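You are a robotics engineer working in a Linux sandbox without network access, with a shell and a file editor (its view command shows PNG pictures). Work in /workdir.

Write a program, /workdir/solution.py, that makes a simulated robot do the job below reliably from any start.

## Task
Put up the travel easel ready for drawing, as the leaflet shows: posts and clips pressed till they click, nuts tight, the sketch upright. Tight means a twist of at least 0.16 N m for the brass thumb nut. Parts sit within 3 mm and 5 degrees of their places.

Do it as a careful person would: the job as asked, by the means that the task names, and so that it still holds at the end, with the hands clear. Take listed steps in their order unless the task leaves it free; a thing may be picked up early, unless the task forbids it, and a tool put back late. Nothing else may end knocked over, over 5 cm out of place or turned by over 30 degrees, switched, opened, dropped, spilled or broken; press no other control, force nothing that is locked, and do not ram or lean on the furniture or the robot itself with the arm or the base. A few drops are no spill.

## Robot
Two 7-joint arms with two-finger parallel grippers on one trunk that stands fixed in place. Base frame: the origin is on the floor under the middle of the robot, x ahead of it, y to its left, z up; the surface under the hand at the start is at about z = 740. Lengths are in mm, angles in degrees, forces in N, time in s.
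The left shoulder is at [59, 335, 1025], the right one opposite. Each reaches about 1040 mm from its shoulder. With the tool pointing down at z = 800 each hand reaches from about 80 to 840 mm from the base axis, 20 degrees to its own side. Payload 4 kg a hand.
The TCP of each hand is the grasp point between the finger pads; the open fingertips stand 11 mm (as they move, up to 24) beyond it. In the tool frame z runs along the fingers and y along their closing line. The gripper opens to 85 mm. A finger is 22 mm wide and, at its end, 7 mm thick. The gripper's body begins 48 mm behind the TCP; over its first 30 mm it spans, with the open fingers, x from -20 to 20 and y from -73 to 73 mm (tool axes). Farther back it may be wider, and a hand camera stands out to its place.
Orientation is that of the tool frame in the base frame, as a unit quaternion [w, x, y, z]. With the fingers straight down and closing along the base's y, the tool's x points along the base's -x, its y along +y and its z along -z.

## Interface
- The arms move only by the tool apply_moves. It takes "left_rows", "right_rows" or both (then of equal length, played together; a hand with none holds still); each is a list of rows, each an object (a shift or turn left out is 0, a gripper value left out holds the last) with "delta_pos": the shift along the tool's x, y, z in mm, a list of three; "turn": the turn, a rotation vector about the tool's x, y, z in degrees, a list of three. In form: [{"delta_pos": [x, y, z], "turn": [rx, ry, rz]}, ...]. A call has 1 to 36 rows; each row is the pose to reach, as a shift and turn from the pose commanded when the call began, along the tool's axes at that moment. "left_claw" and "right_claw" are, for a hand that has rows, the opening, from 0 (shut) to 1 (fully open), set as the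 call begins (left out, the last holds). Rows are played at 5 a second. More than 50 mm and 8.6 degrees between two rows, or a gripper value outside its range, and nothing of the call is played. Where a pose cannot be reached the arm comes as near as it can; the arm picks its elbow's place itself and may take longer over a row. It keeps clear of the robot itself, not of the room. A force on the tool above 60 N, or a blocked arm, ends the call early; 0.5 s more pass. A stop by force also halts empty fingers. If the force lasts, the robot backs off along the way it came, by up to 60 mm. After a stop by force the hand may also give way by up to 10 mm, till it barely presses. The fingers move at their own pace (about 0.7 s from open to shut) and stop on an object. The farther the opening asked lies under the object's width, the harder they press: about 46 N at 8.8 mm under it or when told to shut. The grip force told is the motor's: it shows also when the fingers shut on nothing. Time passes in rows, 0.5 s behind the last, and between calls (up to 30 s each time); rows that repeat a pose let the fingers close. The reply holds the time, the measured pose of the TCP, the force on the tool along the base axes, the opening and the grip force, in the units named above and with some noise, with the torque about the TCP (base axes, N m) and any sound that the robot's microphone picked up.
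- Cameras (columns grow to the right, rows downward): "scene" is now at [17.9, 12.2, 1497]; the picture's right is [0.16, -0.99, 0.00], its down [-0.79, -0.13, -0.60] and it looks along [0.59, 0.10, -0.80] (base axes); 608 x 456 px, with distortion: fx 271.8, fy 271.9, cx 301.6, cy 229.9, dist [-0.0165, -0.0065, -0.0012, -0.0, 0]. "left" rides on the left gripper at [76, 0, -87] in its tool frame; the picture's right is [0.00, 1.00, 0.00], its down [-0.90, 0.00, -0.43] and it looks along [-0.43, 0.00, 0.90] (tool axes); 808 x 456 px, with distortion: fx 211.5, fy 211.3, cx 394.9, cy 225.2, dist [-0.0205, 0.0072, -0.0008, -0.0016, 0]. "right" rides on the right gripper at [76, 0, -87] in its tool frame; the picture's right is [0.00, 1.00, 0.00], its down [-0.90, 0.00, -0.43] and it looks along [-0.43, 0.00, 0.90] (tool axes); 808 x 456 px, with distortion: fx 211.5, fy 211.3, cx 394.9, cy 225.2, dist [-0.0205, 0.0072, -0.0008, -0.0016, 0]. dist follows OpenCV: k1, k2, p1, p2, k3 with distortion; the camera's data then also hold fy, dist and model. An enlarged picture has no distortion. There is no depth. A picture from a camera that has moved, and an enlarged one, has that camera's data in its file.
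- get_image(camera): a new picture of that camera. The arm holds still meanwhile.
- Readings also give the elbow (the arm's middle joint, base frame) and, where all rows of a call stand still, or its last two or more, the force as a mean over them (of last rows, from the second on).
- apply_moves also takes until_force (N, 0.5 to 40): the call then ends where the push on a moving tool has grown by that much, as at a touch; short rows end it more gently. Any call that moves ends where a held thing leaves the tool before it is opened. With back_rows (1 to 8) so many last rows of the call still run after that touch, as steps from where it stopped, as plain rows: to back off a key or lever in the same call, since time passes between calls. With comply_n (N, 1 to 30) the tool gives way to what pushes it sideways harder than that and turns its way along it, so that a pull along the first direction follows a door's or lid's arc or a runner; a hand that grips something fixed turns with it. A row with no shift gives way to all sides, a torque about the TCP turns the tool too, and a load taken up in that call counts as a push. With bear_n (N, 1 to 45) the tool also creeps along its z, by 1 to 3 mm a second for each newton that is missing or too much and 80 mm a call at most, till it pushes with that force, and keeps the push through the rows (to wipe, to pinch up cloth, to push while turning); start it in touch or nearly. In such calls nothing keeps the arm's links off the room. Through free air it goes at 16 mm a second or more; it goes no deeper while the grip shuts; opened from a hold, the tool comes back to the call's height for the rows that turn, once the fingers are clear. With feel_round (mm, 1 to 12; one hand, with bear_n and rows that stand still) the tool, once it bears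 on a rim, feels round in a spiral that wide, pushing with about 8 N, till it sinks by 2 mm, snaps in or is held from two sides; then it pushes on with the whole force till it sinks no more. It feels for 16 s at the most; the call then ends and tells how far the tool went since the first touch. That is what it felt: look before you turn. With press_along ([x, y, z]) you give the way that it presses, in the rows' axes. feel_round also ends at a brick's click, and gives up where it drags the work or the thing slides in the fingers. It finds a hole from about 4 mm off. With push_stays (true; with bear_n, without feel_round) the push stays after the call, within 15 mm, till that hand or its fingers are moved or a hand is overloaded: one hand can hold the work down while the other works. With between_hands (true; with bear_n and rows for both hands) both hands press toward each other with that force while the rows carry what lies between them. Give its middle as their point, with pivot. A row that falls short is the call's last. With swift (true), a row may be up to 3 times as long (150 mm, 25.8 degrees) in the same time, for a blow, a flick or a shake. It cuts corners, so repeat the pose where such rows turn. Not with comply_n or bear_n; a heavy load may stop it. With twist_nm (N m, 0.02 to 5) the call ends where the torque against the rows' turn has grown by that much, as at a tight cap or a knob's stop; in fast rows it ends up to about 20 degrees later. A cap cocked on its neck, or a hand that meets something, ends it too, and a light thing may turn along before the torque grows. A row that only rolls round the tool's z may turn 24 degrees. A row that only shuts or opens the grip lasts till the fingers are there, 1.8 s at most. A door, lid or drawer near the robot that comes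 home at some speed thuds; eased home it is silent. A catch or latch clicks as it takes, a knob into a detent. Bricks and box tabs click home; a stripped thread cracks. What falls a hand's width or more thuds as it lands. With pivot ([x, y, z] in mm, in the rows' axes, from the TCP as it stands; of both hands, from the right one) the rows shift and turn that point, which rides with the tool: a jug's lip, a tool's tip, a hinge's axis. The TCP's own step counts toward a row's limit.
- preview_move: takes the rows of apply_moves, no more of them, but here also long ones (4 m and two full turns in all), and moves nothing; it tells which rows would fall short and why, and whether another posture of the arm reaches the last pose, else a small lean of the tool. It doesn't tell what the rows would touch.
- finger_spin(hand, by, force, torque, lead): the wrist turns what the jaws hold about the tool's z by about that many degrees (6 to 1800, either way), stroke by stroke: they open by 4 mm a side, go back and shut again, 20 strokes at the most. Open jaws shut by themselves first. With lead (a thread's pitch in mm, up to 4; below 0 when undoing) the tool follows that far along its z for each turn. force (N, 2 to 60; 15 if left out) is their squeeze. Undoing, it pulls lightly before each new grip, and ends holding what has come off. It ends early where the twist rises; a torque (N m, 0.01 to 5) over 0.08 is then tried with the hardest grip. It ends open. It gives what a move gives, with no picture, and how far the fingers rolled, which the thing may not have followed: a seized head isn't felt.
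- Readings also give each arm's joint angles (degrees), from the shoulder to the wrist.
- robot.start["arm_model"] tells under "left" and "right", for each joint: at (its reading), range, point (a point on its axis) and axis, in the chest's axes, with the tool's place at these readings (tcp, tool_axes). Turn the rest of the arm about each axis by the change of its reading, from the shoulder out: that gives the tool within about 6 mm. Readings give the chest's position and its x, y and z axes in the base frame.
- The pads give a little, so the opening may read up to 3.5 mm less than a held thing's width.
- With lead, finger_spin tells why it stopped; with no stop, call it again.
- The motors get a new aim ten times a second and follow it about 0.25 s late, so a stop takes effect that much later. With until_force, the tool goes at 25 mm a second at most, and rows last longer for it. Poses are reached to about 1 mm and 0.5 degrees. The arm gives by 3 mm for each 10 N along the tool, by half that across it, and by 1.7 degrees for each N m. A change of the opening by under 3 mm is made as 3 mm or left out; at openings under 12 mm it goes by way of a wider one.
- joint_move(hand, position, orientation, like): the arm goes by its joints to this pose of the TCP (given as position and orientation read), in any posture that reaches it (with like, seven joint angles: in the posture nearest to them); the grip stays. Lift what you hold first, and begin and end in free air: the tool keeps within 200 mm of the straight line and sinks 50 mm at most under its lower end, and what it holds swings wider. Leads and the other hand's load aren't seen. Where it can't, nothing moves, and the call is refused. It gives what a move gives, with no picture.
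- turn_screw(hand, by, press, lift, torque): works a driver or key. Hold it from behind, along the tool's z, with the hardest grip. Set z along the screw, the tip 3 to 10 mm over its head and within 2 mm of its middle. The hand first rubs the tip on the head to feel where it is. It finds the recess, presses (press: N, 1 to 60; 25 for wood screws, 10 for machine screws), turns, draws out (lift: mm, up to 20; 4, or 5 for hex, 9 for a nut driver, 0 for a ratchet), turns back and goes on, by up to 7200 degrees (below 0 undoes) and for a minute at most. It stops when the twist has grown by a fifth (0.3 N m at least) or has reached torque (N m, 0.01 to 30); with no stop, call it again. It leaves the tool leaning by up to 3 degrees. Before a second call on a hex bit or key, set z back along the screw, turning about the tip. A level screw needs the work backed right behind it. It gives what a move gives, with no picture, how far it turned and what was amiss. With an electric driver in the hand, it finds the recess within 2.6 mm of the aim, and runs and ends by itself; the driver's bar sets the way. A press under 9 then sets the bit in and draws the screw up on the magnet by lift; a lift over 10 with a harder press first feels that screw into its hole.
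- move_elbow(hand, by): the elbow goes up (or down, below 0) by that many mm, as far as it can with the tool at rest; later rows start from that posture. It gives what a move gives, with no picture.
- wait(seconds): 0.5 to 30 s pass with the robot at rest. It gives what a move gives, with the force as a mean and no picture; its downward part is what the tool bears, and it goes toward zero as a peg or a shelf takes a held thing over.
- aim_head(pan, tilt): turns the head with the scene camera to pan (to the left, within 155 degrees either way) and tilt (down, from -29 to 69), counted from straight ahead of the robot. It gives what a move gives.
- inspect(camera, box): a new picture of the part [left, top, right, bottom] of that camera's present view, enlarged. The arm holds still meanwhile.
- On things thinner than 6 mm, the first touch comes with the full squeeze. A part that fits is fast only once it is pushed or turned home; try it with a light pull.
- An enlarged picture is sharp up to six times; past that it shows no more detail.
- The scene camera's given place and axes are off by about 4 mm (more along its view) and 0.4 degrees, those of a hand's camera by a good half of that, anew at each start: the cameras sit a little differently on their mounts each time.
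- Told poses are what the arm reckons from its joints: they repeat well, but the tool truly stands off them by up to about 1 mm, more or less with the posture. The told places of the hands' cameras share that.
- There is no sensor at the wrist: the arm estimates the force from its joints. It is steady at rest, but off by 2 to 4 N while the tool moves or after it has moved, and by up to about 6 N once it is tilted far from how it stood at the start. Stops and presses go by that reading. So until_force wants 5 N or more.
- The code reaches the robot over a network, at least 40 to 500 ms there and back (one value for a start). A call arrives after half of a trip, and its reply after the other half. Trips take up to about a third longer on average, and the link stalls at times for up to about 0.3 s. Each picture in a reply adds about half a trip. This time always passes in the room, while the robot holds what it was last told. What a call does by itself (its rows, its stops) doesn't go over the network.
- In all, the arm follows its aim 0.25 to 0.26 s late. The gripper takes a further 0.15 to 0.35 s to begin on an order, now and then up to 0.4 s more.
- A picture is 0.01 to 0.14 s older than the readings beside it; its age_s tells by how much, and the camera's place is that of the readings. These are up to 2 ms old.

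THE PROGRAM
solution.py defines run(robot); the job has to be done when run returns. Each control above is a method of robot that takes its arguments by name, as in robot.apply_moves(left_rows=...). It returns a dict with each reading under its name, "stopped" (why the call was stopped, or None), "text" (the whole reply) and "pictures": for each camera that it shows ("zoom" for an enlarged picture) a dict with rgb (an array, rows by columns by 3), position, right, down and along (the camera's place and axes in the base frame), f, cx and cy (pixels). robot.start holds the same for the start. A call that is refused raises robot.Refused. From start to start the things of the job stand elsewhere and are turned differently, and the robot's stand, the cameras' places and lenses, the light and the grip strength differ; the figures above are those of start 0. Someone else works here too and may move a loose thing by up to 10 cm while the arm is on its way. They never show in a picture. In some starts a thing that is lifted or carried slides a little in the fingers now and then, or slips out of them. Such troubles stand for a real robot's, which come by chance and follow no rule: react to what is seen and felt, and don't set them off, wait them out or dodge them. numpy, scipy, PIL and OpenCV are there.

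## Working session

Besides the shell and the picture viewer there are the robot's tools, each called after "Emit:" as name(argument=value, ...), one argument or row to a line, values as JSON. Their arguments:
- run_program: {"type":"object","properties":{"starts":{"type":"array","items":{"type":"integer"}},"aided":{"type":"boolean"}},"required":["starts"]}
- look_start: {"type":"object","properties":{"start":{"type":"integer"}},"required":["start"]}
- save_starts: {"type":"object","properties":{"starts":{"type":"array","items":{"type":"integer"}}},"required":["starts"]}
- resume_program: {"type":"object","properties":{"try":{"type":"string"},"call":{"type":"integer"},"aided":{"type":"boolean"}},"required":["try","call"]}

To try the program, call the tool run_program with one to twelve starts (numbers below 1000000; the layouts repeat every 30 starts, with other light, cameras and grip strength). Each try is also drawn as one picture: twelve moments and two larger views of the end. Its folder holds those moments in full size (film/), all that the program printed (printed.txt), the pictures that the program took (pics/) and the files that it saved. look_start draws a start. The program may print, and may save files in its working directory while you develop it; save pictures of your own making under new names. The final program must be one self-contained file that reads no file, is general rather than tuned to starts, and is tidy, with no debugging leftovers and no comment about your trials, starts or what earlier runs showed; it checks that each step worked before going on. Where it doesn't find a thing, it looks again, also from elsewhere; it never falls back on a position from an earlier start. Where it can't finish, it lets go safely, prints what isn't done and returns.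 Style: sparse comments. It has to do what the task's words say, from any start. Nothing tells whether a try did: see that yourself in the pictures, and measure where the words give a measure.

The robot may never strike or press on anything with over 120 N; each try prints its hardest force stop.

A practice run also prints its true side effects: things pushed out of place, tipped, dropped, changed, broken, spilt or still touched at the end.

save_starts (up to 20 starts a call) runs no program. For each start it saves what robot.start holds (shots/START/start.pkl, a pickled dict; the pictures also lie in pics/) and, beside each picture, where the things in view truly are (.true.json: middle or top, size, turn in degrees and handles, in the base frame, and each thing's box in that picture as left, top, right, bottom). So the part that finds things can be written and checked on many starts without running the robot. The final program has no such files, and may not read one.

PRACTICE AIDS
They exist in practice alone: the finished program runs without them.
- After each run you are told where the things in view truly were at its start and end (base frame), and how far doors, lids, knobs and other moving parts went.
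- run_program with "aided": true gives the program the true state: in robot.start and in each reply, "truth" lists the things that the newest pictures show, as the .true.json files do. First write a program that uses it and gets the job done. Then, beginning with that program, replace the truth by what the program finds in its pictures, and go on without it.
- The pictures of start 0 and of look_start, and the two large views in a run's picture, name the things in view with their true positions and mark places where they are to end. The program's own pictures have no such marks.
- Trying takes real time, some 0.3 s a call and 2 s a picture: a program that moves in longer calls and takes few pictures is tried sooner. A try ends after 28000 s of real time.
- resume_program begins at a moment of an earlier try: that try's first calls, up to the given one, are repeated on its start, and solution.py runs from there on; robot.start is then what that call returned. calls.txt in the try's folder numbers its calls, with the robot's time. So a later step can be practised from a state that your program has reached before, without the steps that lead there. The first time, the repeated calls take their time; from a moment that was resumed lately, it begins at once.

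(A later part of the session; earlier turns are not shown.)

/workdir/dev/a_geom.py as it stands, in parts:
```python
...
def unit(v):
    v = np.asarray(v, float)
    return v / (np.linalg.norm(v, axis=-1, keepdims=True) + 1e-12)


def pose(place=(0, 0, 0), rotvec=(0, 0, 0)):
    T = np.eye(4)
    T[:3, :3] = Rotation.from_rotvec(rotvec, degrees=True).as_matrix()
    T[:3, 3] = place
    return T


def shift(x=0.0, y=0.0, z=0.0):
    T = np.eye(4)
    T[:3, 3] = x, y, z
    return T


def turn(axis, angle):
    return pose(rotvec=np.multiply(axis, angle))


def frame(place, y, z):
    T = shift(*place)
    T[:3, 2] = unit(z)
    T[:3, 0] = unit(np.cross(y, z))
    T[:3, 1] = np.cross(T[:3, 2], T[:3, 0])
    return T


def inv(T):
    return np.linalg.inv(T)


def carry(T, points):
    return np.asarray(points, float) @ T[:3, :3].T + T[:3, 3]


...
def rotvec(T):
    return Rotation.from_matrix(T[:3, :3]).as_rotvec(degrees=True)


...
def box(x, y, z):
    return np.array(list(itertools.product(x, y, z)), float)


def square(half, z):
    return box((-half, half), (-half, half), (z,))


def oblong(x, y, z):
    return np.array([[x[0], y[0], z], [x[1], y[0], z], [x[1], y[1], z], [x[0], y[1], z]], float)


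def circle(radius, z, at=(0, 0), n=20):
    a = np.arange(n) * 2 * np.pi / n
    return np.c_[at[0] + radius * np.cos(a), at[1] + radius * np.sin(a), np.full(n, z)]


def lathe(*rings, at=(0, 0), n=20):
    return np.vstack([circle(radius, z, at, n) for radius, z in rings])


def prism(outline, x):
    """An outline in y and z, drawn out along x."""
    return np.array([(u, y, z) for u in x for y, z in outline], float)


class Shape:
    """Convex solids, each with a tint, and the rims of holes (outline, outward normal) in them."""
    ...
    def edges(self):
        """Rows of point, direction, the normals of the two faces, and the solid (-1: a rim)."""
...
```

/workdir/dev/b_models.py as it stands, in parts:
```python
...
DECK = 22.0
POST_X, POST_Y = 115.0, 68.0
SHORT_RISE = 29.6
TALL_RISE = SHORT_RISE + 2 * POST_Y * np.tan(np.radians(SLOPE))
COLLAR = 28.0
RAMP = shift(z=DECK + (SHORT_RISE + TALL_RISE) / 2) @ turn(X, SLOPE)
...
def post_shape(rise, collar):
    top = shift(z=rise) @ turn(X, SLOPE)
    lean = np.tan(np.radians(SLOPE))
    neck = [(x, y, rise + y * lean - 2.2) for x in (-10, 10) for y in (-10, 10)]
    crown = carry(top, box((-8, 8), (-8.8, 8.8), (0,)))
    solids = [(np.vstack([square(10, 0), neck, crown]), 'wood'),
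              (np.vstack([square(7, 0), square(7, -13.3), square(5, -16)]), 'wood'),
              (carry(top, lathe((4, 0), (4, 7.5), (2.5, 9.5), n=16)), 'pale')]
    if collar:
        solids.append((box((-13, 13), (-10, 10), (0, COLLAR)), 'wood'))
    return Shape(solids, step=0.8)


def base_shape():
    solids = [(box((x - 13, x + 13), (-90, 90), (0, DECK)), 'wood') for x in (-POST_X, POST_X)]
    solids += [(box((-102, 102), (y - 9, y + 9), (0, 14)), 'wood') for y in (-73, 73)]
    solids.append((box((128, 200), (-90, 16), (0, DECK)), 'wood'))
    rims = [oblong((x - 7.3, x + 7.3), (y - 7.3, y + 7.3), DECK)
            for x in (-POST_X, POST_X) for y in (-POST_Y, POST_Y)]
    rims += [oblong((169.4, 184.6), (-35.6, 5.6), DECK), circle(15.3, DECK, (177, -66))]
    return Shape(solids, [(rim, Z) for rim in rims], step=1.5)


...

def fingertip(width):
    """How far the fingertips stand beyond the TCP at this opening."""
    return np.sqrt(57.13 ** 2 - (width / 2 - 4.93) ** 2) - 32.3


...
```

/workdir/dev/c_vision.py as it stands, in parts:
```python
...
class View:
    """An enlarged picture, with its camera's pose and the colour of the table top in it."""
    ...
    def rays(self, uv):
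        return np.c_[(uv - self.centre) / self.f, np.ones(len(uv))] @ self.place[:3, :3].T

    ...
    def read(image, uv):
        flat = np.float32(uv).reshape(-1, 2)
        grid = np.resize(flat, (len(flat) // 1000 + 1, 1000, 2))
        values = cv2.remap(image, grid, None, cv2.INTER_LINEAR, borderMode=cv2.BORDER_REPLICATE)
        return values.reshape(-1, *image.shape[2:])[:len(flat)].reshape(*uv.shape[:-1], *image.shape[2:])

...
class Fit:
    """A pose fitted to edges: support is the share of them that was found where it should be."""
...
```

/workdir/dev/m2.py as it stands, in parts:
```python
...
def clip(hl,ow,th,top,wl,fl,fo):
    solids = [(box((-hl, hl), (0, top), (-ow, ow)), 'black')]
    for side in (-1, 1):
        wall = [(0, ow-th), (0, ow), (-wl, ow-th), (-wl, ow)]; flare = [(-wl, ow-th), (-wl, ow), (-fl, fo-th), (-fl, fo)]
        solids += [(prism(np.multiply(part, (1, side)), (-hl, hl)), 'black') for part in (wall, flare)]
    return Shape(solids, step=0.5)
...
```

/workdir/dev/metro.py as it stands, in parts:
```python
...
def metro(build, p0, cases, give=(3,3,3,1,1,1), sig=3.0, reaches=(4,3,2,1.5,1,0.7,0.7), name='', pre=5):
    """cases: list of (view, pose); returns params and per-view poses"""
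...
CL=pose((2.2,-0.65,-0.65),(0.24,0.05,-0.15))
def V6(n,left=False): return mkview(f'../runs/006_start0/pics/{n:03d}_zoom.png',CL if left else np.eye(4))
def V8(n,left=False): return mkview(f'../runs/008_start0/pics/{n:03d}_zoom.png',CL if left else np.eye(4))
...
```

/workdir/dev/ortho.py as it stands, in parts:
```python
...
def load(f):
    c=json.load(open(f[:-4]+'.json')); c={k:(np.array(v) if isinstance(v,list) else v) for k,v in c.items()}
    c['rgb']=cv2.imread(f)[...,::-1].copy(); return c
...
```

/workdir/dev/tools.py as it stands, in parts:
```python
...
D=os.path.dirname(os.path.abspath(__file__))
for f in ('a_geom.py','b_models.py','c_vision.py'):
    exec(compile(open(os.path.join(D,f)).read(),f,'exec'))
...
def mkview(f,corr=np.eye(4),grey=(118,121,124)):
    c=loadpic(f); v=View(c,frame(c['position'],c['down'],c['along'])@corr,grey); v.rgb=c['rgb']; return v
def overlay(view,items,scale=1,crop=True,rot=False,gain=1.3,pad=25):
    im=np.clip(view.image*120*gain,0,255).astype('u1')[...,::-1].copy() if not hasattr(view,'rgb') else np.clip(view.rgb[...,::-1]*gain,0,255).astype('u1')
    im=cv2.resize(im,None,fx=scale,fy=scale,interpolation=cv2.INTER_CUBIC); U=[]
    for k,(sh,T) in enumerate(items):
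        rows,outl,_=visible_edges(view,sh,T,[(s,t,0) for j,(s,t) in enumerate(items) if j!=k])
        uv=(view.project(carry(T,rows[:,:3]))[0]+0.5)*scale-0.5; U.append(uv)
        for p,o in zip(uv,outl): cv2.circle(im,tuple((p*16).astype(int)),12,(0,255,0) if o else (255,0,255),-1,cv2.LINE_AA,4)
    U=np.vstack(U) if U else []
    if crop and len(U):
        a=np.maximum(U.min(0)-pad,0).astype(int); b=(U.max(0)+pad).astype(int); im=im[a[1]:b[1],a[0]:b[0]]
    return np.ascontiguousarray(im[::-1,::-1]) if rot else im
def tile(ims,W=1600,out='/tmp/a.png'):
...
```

View /tmp/a.png

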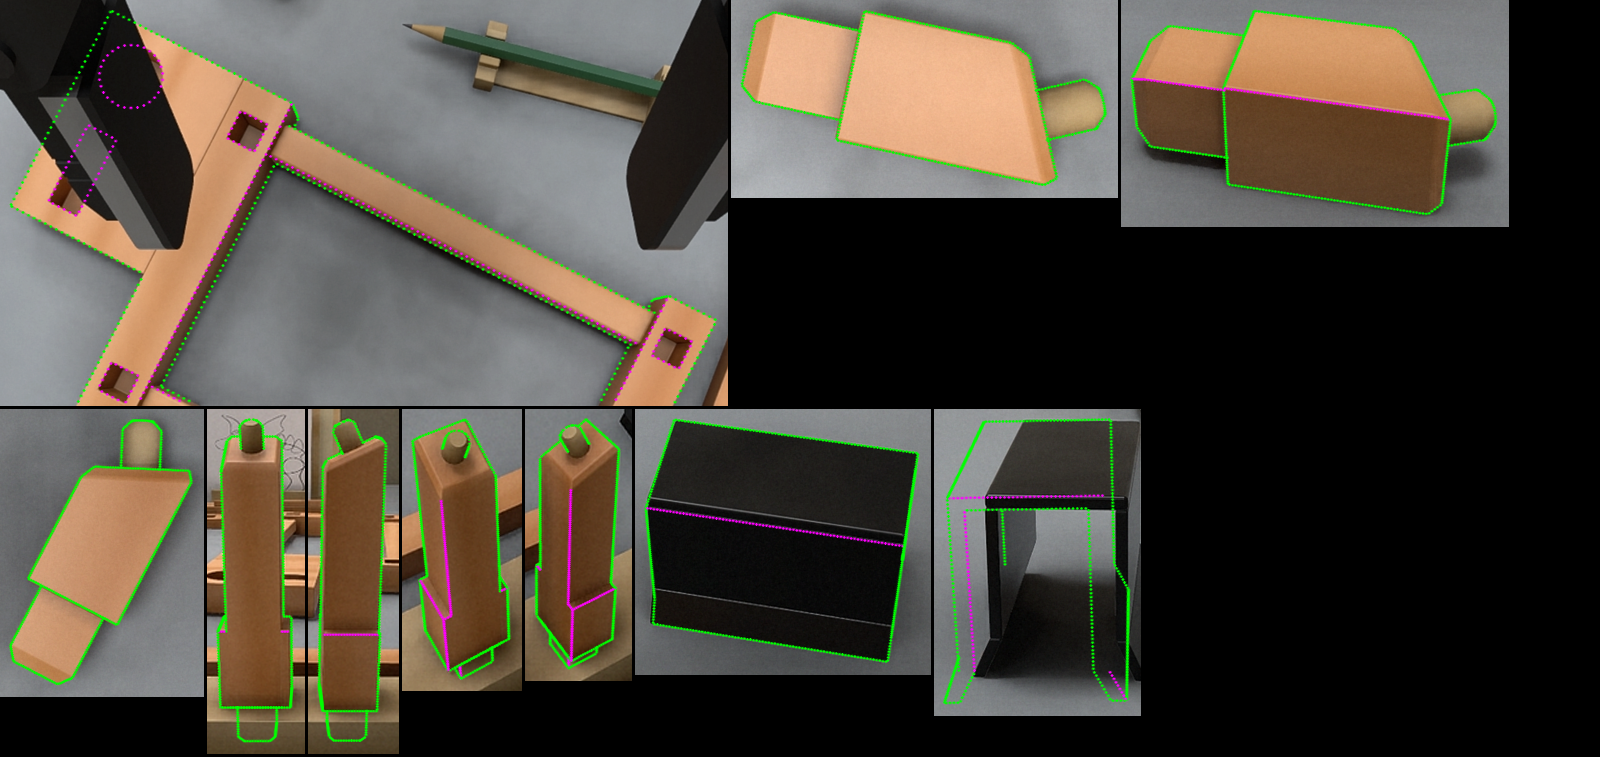

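```bash
cd /workdir/dev; cat > m3.py <<'EOF'
from metro import *
MOUNT = frame((75.6, 0, -86), (-0.9027, 0, -0.4303), (-0.4303, 0, 0.9027))
ims=[]
def pads(hw,th,tip,hx,cz,cx):
    outline = [(x * side, z) for x, z in ((hx, tip - 16), (hx, tip - cz), (hx-cx, tip)) for side in (-1, 1)]
    return Shape([([(x, side * (hw + y), z) for x, z in outline for y in (0, th)], 'black') for side in (-1, 1)], step=0.4)
v=V8(28); CLt=pose((2.24,-0.58,-0.61),(0.24,0.05,-0.15))
v.place=MOUNT@CLt
sh,ps=metro(pads,dict(hw=42.6,th=7,tip=11,hx=11,cz=3,cx=3),[(v,np.eye(4))],give=(.01,)*6,reaches=(2,1.5,1,0.7,0.5,0.5),name='pads')
ims.append(overlay(v,[(sh,ps[0])],2,rot=True,gain=2))
sh,ps=metro(pads,dict(hw=42.6,th=7,tip=11,hx=11,cz=3,cx=3),[(v,np.eye(4))],give=(.01,1,.01,.3,.01,.3),reaches=(2,1.5,1,0.7,0.5,0.5),name='pads')
c=cv2.imread('../runs/008_start0/pics/028_zoom.png')[::-1,::-1]
ims.append(np.clip(cv2.resize(c[120:310,620:800],None,fx=4,fy=4,interpolation=cv2.INTER_CUBIC)*2.5,0,255).astype('u1'))
tile(ims)
EOF
python3 m3.py
```

```text
pads hw=42.84(0.04) th=6.50(0.07) tip=10.61(0.10) hx=11.23(0.07) cz=4.09(0.14) cx=3.22(0.14)
     [-0.    0.02 -0.  ] yaw -0.01 tilt 0.00 0.46 0.81
pads hw=42.69(0.02) th=6.62(0.05) tip=10.20(0.07) hx=10.91(0.05) cz=3.24(0.11) cx=2.73(0.14)
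     [ 0.   0.3 -0. ] yaw -0.10 tilt 0.00 0.55 0.82
```

View /tmp/a.png

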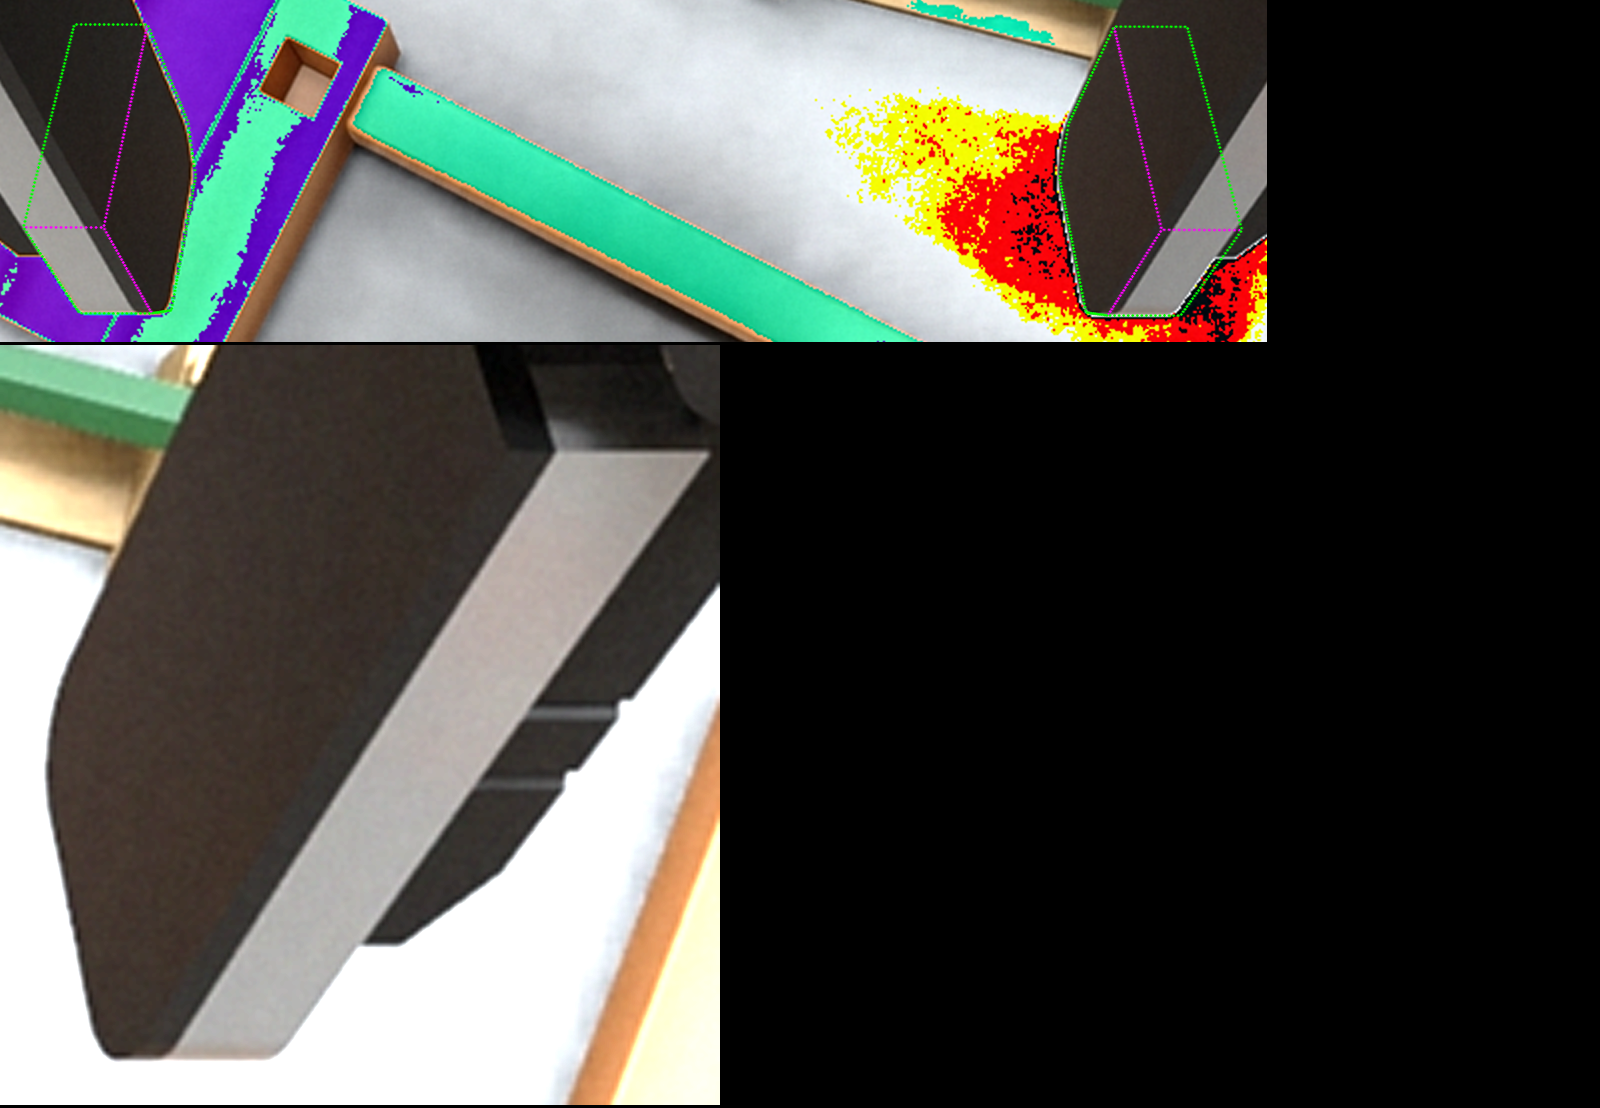

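```bash
cd /workdir/dev; sed -i 's/view.rgb\[...,::-1\]\*gain/view.rgb[...,::-1]*float(gain)/' tools.py; python3 - <<'EOF'
s=open('b_models.py').read()
i=s.index('def fingertip')
s=s[:i]+'''MOUNT = frame((75.6, 0, -86), (-0.9027, 0, -0.4303), (-0.4303, 0, 0.9027))


def fingertip(width):
    """How far the fingertips stand beyond the TCP at this opening."""
    return np.sqrt(57.13 ** 2 - (min(width, 85) / 2 - 4.93) ** 2) - 32.4


def open_pads():
    """The edges of the open finger pads that the hand's camera sees free of the linkage."""
    tip = fingertip(85)
    arc = [(6 + 5 * np.cos(a), tip - 5 + 5 * np.sin(a)) for a in np.radians([0, 22.5, 45, 67.5, 90])]
    outline = [(x * side, z) for x, z in [(11, tip - 30), *arc] for side in (-1, 1)]
    pads = Shape([([(x, side * y, z) for x, z in outline for y in (42.7, 49.3)], 'black')
                  for side in (-1, 1)], step=0.5)
    x, _, z = pads.edges[:, :3].T
    pads.edges = pads.edges[(z > tip - 9) | (x < -10.9) & (z > tip - 29)]
    return pads
'''
s=s.replace("SHORT_RISE = 29.6","SHORT_RISE = 30.0").replace("COLLAR = 28.0","COLLAR = 30.0")
s=s.replace("lean - 2.2)","lean - 2.4)").replace("box((-8, 8), (-8.8, 8.8), (0,))","box((-8.5, 8.5), (-9.5, 9.5), (0,))")
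s=s.replace("square(7, -13.3), square(5, -16)","square(7, -13.4), square(5, -16.1)").replace("lathe((4, 0), (4, 7.5), (2.5, 9.5), n=16)","lathe((4.04, 0), (4.04, 8.5), (2.3, 10.2), n=16)")
s=s.replace("(-90, 90), (0, DECK)","(-90, 90), (3, DECK)").replace("(y - 9, y + 9), (0, 14)), 'wood') for y in (-73, 73)","(y - 8.8, y + 8.8), (7, 17)), 'wood') for y in (-72, 72)").replace("(-90, 16), (0, DECK)","(-90, 16), (3, DECK)")
open('b_models.py','w').write(s)
EOF
cat > m4.py <<'EOF'
from metro import *
pads=open_pads(); R=[]
def calib(v):
    v.place=MOUNT.copy()
    f=Fit(pads,np.eye(4),[v],give=(4,4,4,.25,.25,.25),axes=MOUNT,reach=7)
    f=Fit(pads,f.pose,[v],give=(4,4,4,.25,.25,.25),axes=MOUNT,reach=1.5)
    return inv(MOUNT)@inv(f.pose)@MOUNT,f
for s in range(30):
    d=pickle.load(open(f'../shots/{s}/start.pkl','rb'))
    for h in ('left','right'):
        p=d['pictures'][h]; K=np.array([[p['f'],0,p['cx']],[0,p['fy'],p['cy']],[0,0,1]]); K2=np.array([[600,0,404],[0,600,60],[0,0,1.]])
        m=cv2.initUndistortRectifyMap(K,p['dist'],None,K2,(808,456),cv2.CV_32FC1)
        v=View(dict(rgb=cv2.remap(p['rgb'],*m,cv2.INTER_CUBIC),f=600,cx=404,cy=60),MOUNT,(130,130,130))
        C,f=calib(v); R.append([*C[:3,3],*rotvec(C),f.support])
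R=np.array(R); print(R[:6]); print(R.mean(0),R.std(0),R.min(0),R.max(0))
for v in (V8(28),V6(107),V6(136),V8(55),V6(32),V6(62)):
    C,f=calib(v); print(C[:3,3],rotvec(C),f.support)
EOF
python3 m4.py
```

```text
[[ 2.4  -0.62 -0.06  0.23 -0.04 -0.04  0.95]
 [ 1.17  0.37  0.17 -0.03  0.21 -0.02  0.97]
 [-3.47  1.32 -1.53  0.09  0.21 -0.34  0.95]
 [ 0.89  0.39  1.63  0.18  0.15 -0.17  0.97]
 [ 0.6  -2.17  2.81  0.17  0.08  0.22  0.98]
 [-0.67  0.19  2.15  0.38  0.02  0.13  0.95]]
[-0.12  0.87 -1.62  0.09  0.11 -0.01  0.96] [1.45 1.43 2.61 0.1  0.13 0.15 0.03] [-3.47 -2.3  -7.32 -0.15 -0.29 -0.34  0.82] [2.4  3.76 4.33 0.38 0.4  0.29 0.99]
[ 2.04 -0.85 -0.27] [ 0.16  0.03 -0.05] 0.9819923371647508
[ 1.95 -0.89 -0.17] [ 0.11  0.09 -0.06] 0.9609286523216309
[ 2.02 -0.93 -0.16] [ 0.07  0.04 -0.05] 0.9827362969356928
[1.26 0.27 0.2 ] [ 0.03  0.1  -0.06] 0.9832085318810984
[1.32 0.22 0.18] [-0.    0.06 -0.05] 0.9534634929125435
[1.42 0.26 0.17] [ 0.    0.02 -0.  ] 0.953061972863953
```

```bash
cd /workdir/dev; cat >> metro.py <<'EOF'
CR=pose((1.3,0.25,0.2),(0,0.06,-0.04))
def V6(n,left=False): return mkview(f'../runs/006_start0/pics/{n:03d}_zoom.png',CL if left else CR)
def V8(n,left=False): return mkview(f'../runs/008_start0/pics/{n:03d}_zoom.png',CL if left else CR)
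def hit(v,uv,z=None,plane=None,rot=True):
    uv=np.array(uv,float).reshape(-1,2)
    if rot: uv=v.size-1-uv
    r=v.rays(uv); e=v.place[:3,3]
    if plane is None: plane=shift(z=z)
    n=plane[:3,2]; return e+r*((plane[:3,3]-e)@n/(r@n))[:,None]
def tri(pairs):
    A=np.zeros((3,3)); b=np.zeros(3)
    for v,uv in pairs:
        r=unit(v.rays(v.size-1-np.array([uv],float))[0]); M=np.eye(3)-np.outer(r,r); A+=M; b+=M@v.place[:3,3]
    return np.linalg.solve(A,b)
EOF
cat > m5.py <<'EOF'
from metro import *
ims=[]
G=(3,3,.5,.2,.2,2)
def run(build,p0,cases,name,sc=1,nshow=9,give=G,**k):
    sh,ps=metro(build,p0,cases,name=name,give=give,**k)
    for (v,_),T in list(zip(cases,ps))[:nshow]: ims.append(overlay(v,[(sh,T)],sc,rot=True,gain=1.3,pad=12))
print('clip corner',tri([(V6(68),(583,178)),(V8(60),(415,199))]),tri([(V6(68),(572,258)),(V8(60),(274,199))]),tri([(V6(68),(555,384)),(V8(60),(263,378))]))
def clip(hl,ow,th,top,wl,fl,fo):
    solids = [(box((-hl, hl), (0, top), (-ow, ow)), 'black')]
    for side in (-1, 1):
        wall = [(0, ow-th), (0, ow), (-wl, ow-th), (-wl, ow)]; flare = [(-wl, ow-th), (-wl, ow), (-fl, fo-th), (-fl, fo)]
        solids += [(prism(np.multiply(part, (1, side)), (-hl, hl)), 'black') for part in (wall, flare)]
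    return Shape(solids, step=0.5)
C=pose((719.5,-118.5,768),Z*-101)@turn(X,90)
run(clip,dict(hl=19,ow=9.3,th=1.6,top=1.6,wl=21,fl=28,fo=11.5),[(V6(68),C),(V8(60),C),(V6(80),C)],'clip',reaches=(1.5,1,0.7,0.5,0.5),nshow=2,pre=3,give=(3,3,1,.2,.2,2))
def ledge(t,y0,lx,ly,hr,hx):
    solids = [(box((-140, 140), (y0, y0+42), (0, t)), 'wood'),(box((-lx, lx), (y0, ly), (t, 25)), 'wood')]
    return Shape(solids, [(circle(hr, t, (x, 0)), Z) for x in (-hx, hx)])
Lg=pose((553,393,740),Z*3)
run(ledge,dict(t=19,y0=-22,lx=97.5,ly=-18,hr=3.8,hx=115),[(V8(39,1),Lg),(V6(113,1),Lg),(V6(119,1),Lg),(V6(124,1),Lg),(V6(130,1),Lg),(V6(107,1),Lg)],'ledge',nshow=1,reaches=(2,1.5,1,.7,.7))
def arm(sy,h1,h2,hr,t):
    solids = [(box((-10, 10), (-91, 97), (0, t)), 'wood'),(lathe((3, t), (3, 43.2), (2.3, 44), at=(0, sy), n=12), 'brass')]
    return Shape(solids, [(circle(hr, 0, (0, y)), -Z) for y in (h1, h2)],step=.6)
A=pose((392,-270,740),Z*171)@shift(y=-3)
AU=frame((480,-30-13,1080),(0,0,-1),(0,-1,0)); AU=frame((480,-30+27,1080),(0,0,-1),(0,-1,0))@shift(y=-3)
run(arm,dict(sy=-67.5,h1=-75,h2=75,hr=4.8,t=14),[(V6(56),A),(V6(62),A)],'arm',nshow=1,reaches=(2,1.5,1,.7,.7))
run(arm,dict(sy=-67.5,h1=-75,h2=75,hr=4.8,t=14),[(V8(80,1),AU)],'armU',nshow=1,give=(3,3,3,2,2,2),reaches=(2,1.5,1,.7,.7))
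def nut(r,c,hr,h): return Shape([(lathe((r-c, 0), (r, c), (r, h-c), (r-c, h)), 'brass')],[(circle(hr, h), Z)], step=0.5)
run(nut,dict(r=11.8,c=1,hr=3.2,h=13),[(V6(26),pose((449,-60,740)))],'nut',reaches=(1.5,1,.7,.5))
def board(t,n0,n1,n2,n3,ny,cx,cw,c0,c1):
    solids = [(box((-140, 140), (0, ny), (0, t)), 'pale')]
    for low, high in (((-140, -n0), (-140, -n1)), ((-n2, n2), (-n3, n3)), ((n0, 140), (n1, 140))):
        solids.append((np.vstack([box(low, (ny,), (0, t)), box(high, (157,), (0, t))]), 'pale'))
    solids += [(box((x - cw, x + cw), (c0, c1), (-8, 0)), 'wood') for x in (-cx, cx)]
    return Shape(solids, step=1.0)
B=pose((518,534,746),Z*-6)@turn(X,90)@shift(z=1)
print('cleat',carry(inv(B),hit(V8(31,1),[(265,180),(273,175),(303,252),(313,251),(545,177),(530,177),(512,251),(525,251)],plane=B@shift(z=-8))))
run(board,dict(t=6,n0=84,n1=88,n2=44,n3=41,ny=150,cx=100,cw=4,c0=20,c1=110),[(V8(31,1),B),(V6(136,1),B),(V6(124,1),B)],'board',nshow=1,give=(3,3,.5,1,1,2))
def holder(l,w,h,hs): return Shape([(box((-l, l), (-w, w), (0, h)), 'pale')], [(oblong((x - hs, x + hs), (-hs, hs), h), Z) for x in (-72,72)], step=1.0)
H=pose((580,-215,740))
run(holder,dict(l=96,w=20,h=20,hs=7.6),[(V6(38),H),(V8(55),H),(V6(20),H),(V6(32),H)],'holder',nshow=1)
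def er(a,b,h): return Shape([(box((-a, a), (-b, b), (0, h)), 'blue')], step=0.8)
run(er,dict(a=7,b=20,h=26),[(V6(93),pose((705,-315,740),Z*-69))],'eraser')
def bot(r,h1,h2,r2,cr,c0,c1,c2,t0,t1): return Shape([(lathe((r-1.5, 0), (r, 2), (r, h1), (r2, h2), (8, c0)), None),(lathe((cr, c0), (cr, c1), (t0, c2)), 'white'),(lathe((t0, c2), (t1, 72), n=12), 'white')], step=0.7)
run(bot,dict(r=14.5,h1=38,h2=43,r2=12,cr=10,c0=45,c1=57,c2=60,t0=5,t1=3),[(V6(87),pose((493,-360,740)))],'bottle',reaches=(2,1,.7,.5))
def pen(r,a):
    along = turn(Y, 90) @ turn(Z, 30)
    return Shape([(carry(along, lathe((r, -86), (r, a), n=6)), 'green'),(carry(along, lathe((3.5, a), (1, 82), n=12)), 'pale'),(carry(along, lathe((1, 82), (0.3, 86), n=6)), None)])
Pn=pose((439,185,755.5),Z*-84)
run(pen,dict(r=4,a=68),[(V6(101,1),Pn),(V8(28,1),Pn)],'pencil',nshow=1)
print('cradle top',carry(inv(Pn),hit(V6(101,1),[(207,243),(238,243),(205,204),(242,202),(531,181),(567,181),(551,221),(586,219)],z=757)))
print('cradle foot',carry(inv(Pn),hit(V6(101,1),[(206,313),(246,312),(553,287),(588,286)],z=740)))
print('rack foot',carry(inv(B),hit(V6(124,1),[(305,343),(505,343)],z=740)),carry(inv(B),hit(V8(31,1),[(339,278),(492,277)],z=740)),carry(inv(B),hit(V6(130,1),[(350,279),(473,279)],z=740)))
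print('rack wall',carry(inv(B),hit(V6(124,1),[(305,307),(505,305)],plane=B@shift(z=64))),carry(inv(B),hit(V8(31,1),[(336,254),(492,251)],plane=B@shift(z=-5))))
tile(ims)
EOF
python3 m5.py | cut -c1-170
```

```text
clip corner [ 730.97 -137.58  765.98] [ 712.62 -134.14  765.99] [ 709.95 -133.73  739.27]
clip hl=19.05(0.08) ow=9.10(0.05) th=1.55(0.08) top=1.51(0.06) wl=20.67(0.37) fl=28.87(0.22) fo=11.42(0.07)
     [ 718.29 -115.9   771.31] yaw -101.19 tilt 89.69 0.8 0.85
     [ 719.52 -124.57  767.13] yaw -99.34 tilt 89.97 0.26 0.5
     [ 721.37 -117.53  767.92] yaw -101.13 tilt 90.18 0.29 0.71
ledge t=17.56(0.10) y0=-21.99(0.06) lx=98.01(0.16) ly=-17.52(0.07) hr=3.83(0.04) hx=115.02(0.08)
     [552.91 392.03 739.51] yaw 2.84 tilt 0.28 1.0 0.97
     [552.48 392.58 738.8 ] yaw 2.92 tilt 0.52 0.88 0.96
     [553.16 392.94 738.49] yaw 3.03 tilt 0.41 1.0 1.0
     [553.05 391.02 740.16] yaw 2.90 tilt 0.11 1.0 0.98
     [553.5  392.03 739.39] yaw 2.93 tilt 0.08 0.97 0.99
     [552.7  393.17 739.49] yaw 2.94 tilt 0.59 0.99 0.99
arm sy=-67.20(0.11) h1=-75.00(3.00) h2=75.00(3.00) hr=4.80(3.00) t=15.09(0.07)
     [ 392.13 -267.26  739.51] yaw 170.97 tilt 0.38 0.98 0.94
     [ 393.4  -267.21  740.18] yaw 170.99 tilt 0.09 0.96 0.97
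armU sy=-67.50(3.00) h1=-75.00(0.26) h2=75.40(0.28) hr=4.27(0.09) t=14.00(3.00)
     [ 481.42   -3.61 1084.28] yaw -179.92 tilt 91.02 0.99 0.94
nut r=11.76(0.05) c=0.74(0.09) hr=3.32(0.04) h=12.97(0.13)
     [448.77 -60.04 740.73] yaw 1.65 tilt 0.10 0.87 0.81
cleat [[ 101.3   112.53   -8.  ]
 [  93.63  117.11   -8.  ]
 [ 103.07   26.18   -8.  ]
 [  93.24   27.75   -8.  ]
 [-100.04  115.75   -8.  ]
 [ -89.34  115.73   -8.  ]
 [ -91.62   28.36   -8.  ]
 [-103.68   28.39   -8.  ]]
board t=6.01(0.10) n0=84.54(0.60) n1=88.88(0.54) n2=45.66(0.81) n3=41.24(0.77) ny=150.05(0.13) cx=97.34(0.22) cw=4.30(0.21) c0=19.03(1.09) c1=112.32(0.78)
     [518.33 532.65 746.56] yaw -5.74 tilt 89.93 0.7 0.85
     [518.11 531.82 746.54] yaw -5.70 tilt 89.83 0.96 0.78
     [517.87 531.08 746.36] yaw -5.80 tilt 90.12 0.57 0.17
holder l=95.88(0.06) w=21.91(0.04) h=19.76(0.08) hs=7.58(0.03)
     [ 581.14 -214.93  739.53] yaw 0.14 tilt 0.20 0.91 0.72
     [ 580.86 -214.81  739.49] yaw 0.16 tilt 0.15 0.89 0.71
     [ 581.08 -213.89  740.07] yaw 0.27 tilt 0.22 1.0 0.66
     [ 579.38 -214.51  739.64] yaw 0.17 tilt 0.09 0.84 0.46
eraser a=6.89(0.03) b=20.04(0.08) h=23.27(0.30)
     [ 707.62 -313.75  739.47] yaw -68.45 tilt 0.04 0.97 0.91
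bottle r=14.56(0.05) h1=38.08(0.22) h2=41.77(0.68) r2=12.74(0.48) cr=10.10(0.04) c0=45.75(0.09) c1=57.87(0.08) c2=60.00(2.96) t0=5.00(0.50) t1=3.05(0.07)
     [ 494.08 -359.52  739.81] yaw 0.64 tilt 0.13 0.93 0.18
pencil r=3.71(0.02) a=66.77(0.71)
     [439.29 184.82 755.95] yaw -84.01 tilt 0.11 0.69 0.81
     [438.97 184.16 756.05] yaw -83.87 tilt 0.14 0.54 0.6
cradle top [[-52.14  -5.72   1.5 ]
 [-44.37  -6.45   1.5 ]
 [-53.67   8.72   1.5 ]
 [-43.99   8.59   1.5 ]
 [ 34.12   9.68   1.5 ]
 [ 43.94   8.77   1.5 ]
 [ 36.19  -6.08   1.5 ]
 [ 45.47  -6.2    1.5 ]]
cradle foot [[-54.55 -14.39 -15.5 ]
 [-44.26 -15.03 -15.5 ]
 [ 37.11 -14.18 -15.5 ]
 [ 46.55 -14.72 -15.5 ]]
rack foot [[-74.16  -6.    76.54]
 [ 75.83  -6.    75.77]] [[ 76.04  -6.   -16.16]
 [-76.77  -6.   -14.61]] [[-74.9   -6.   -17.37]
 [-75.03  -6.    76.16]]
rack wall [[-73.26  19.13  64.  ]
 [ 74.25  22.    64.  ]] [[ 74.64  19.12  -5.  ]
 [-73.83  24.34  -5.  ]]
```

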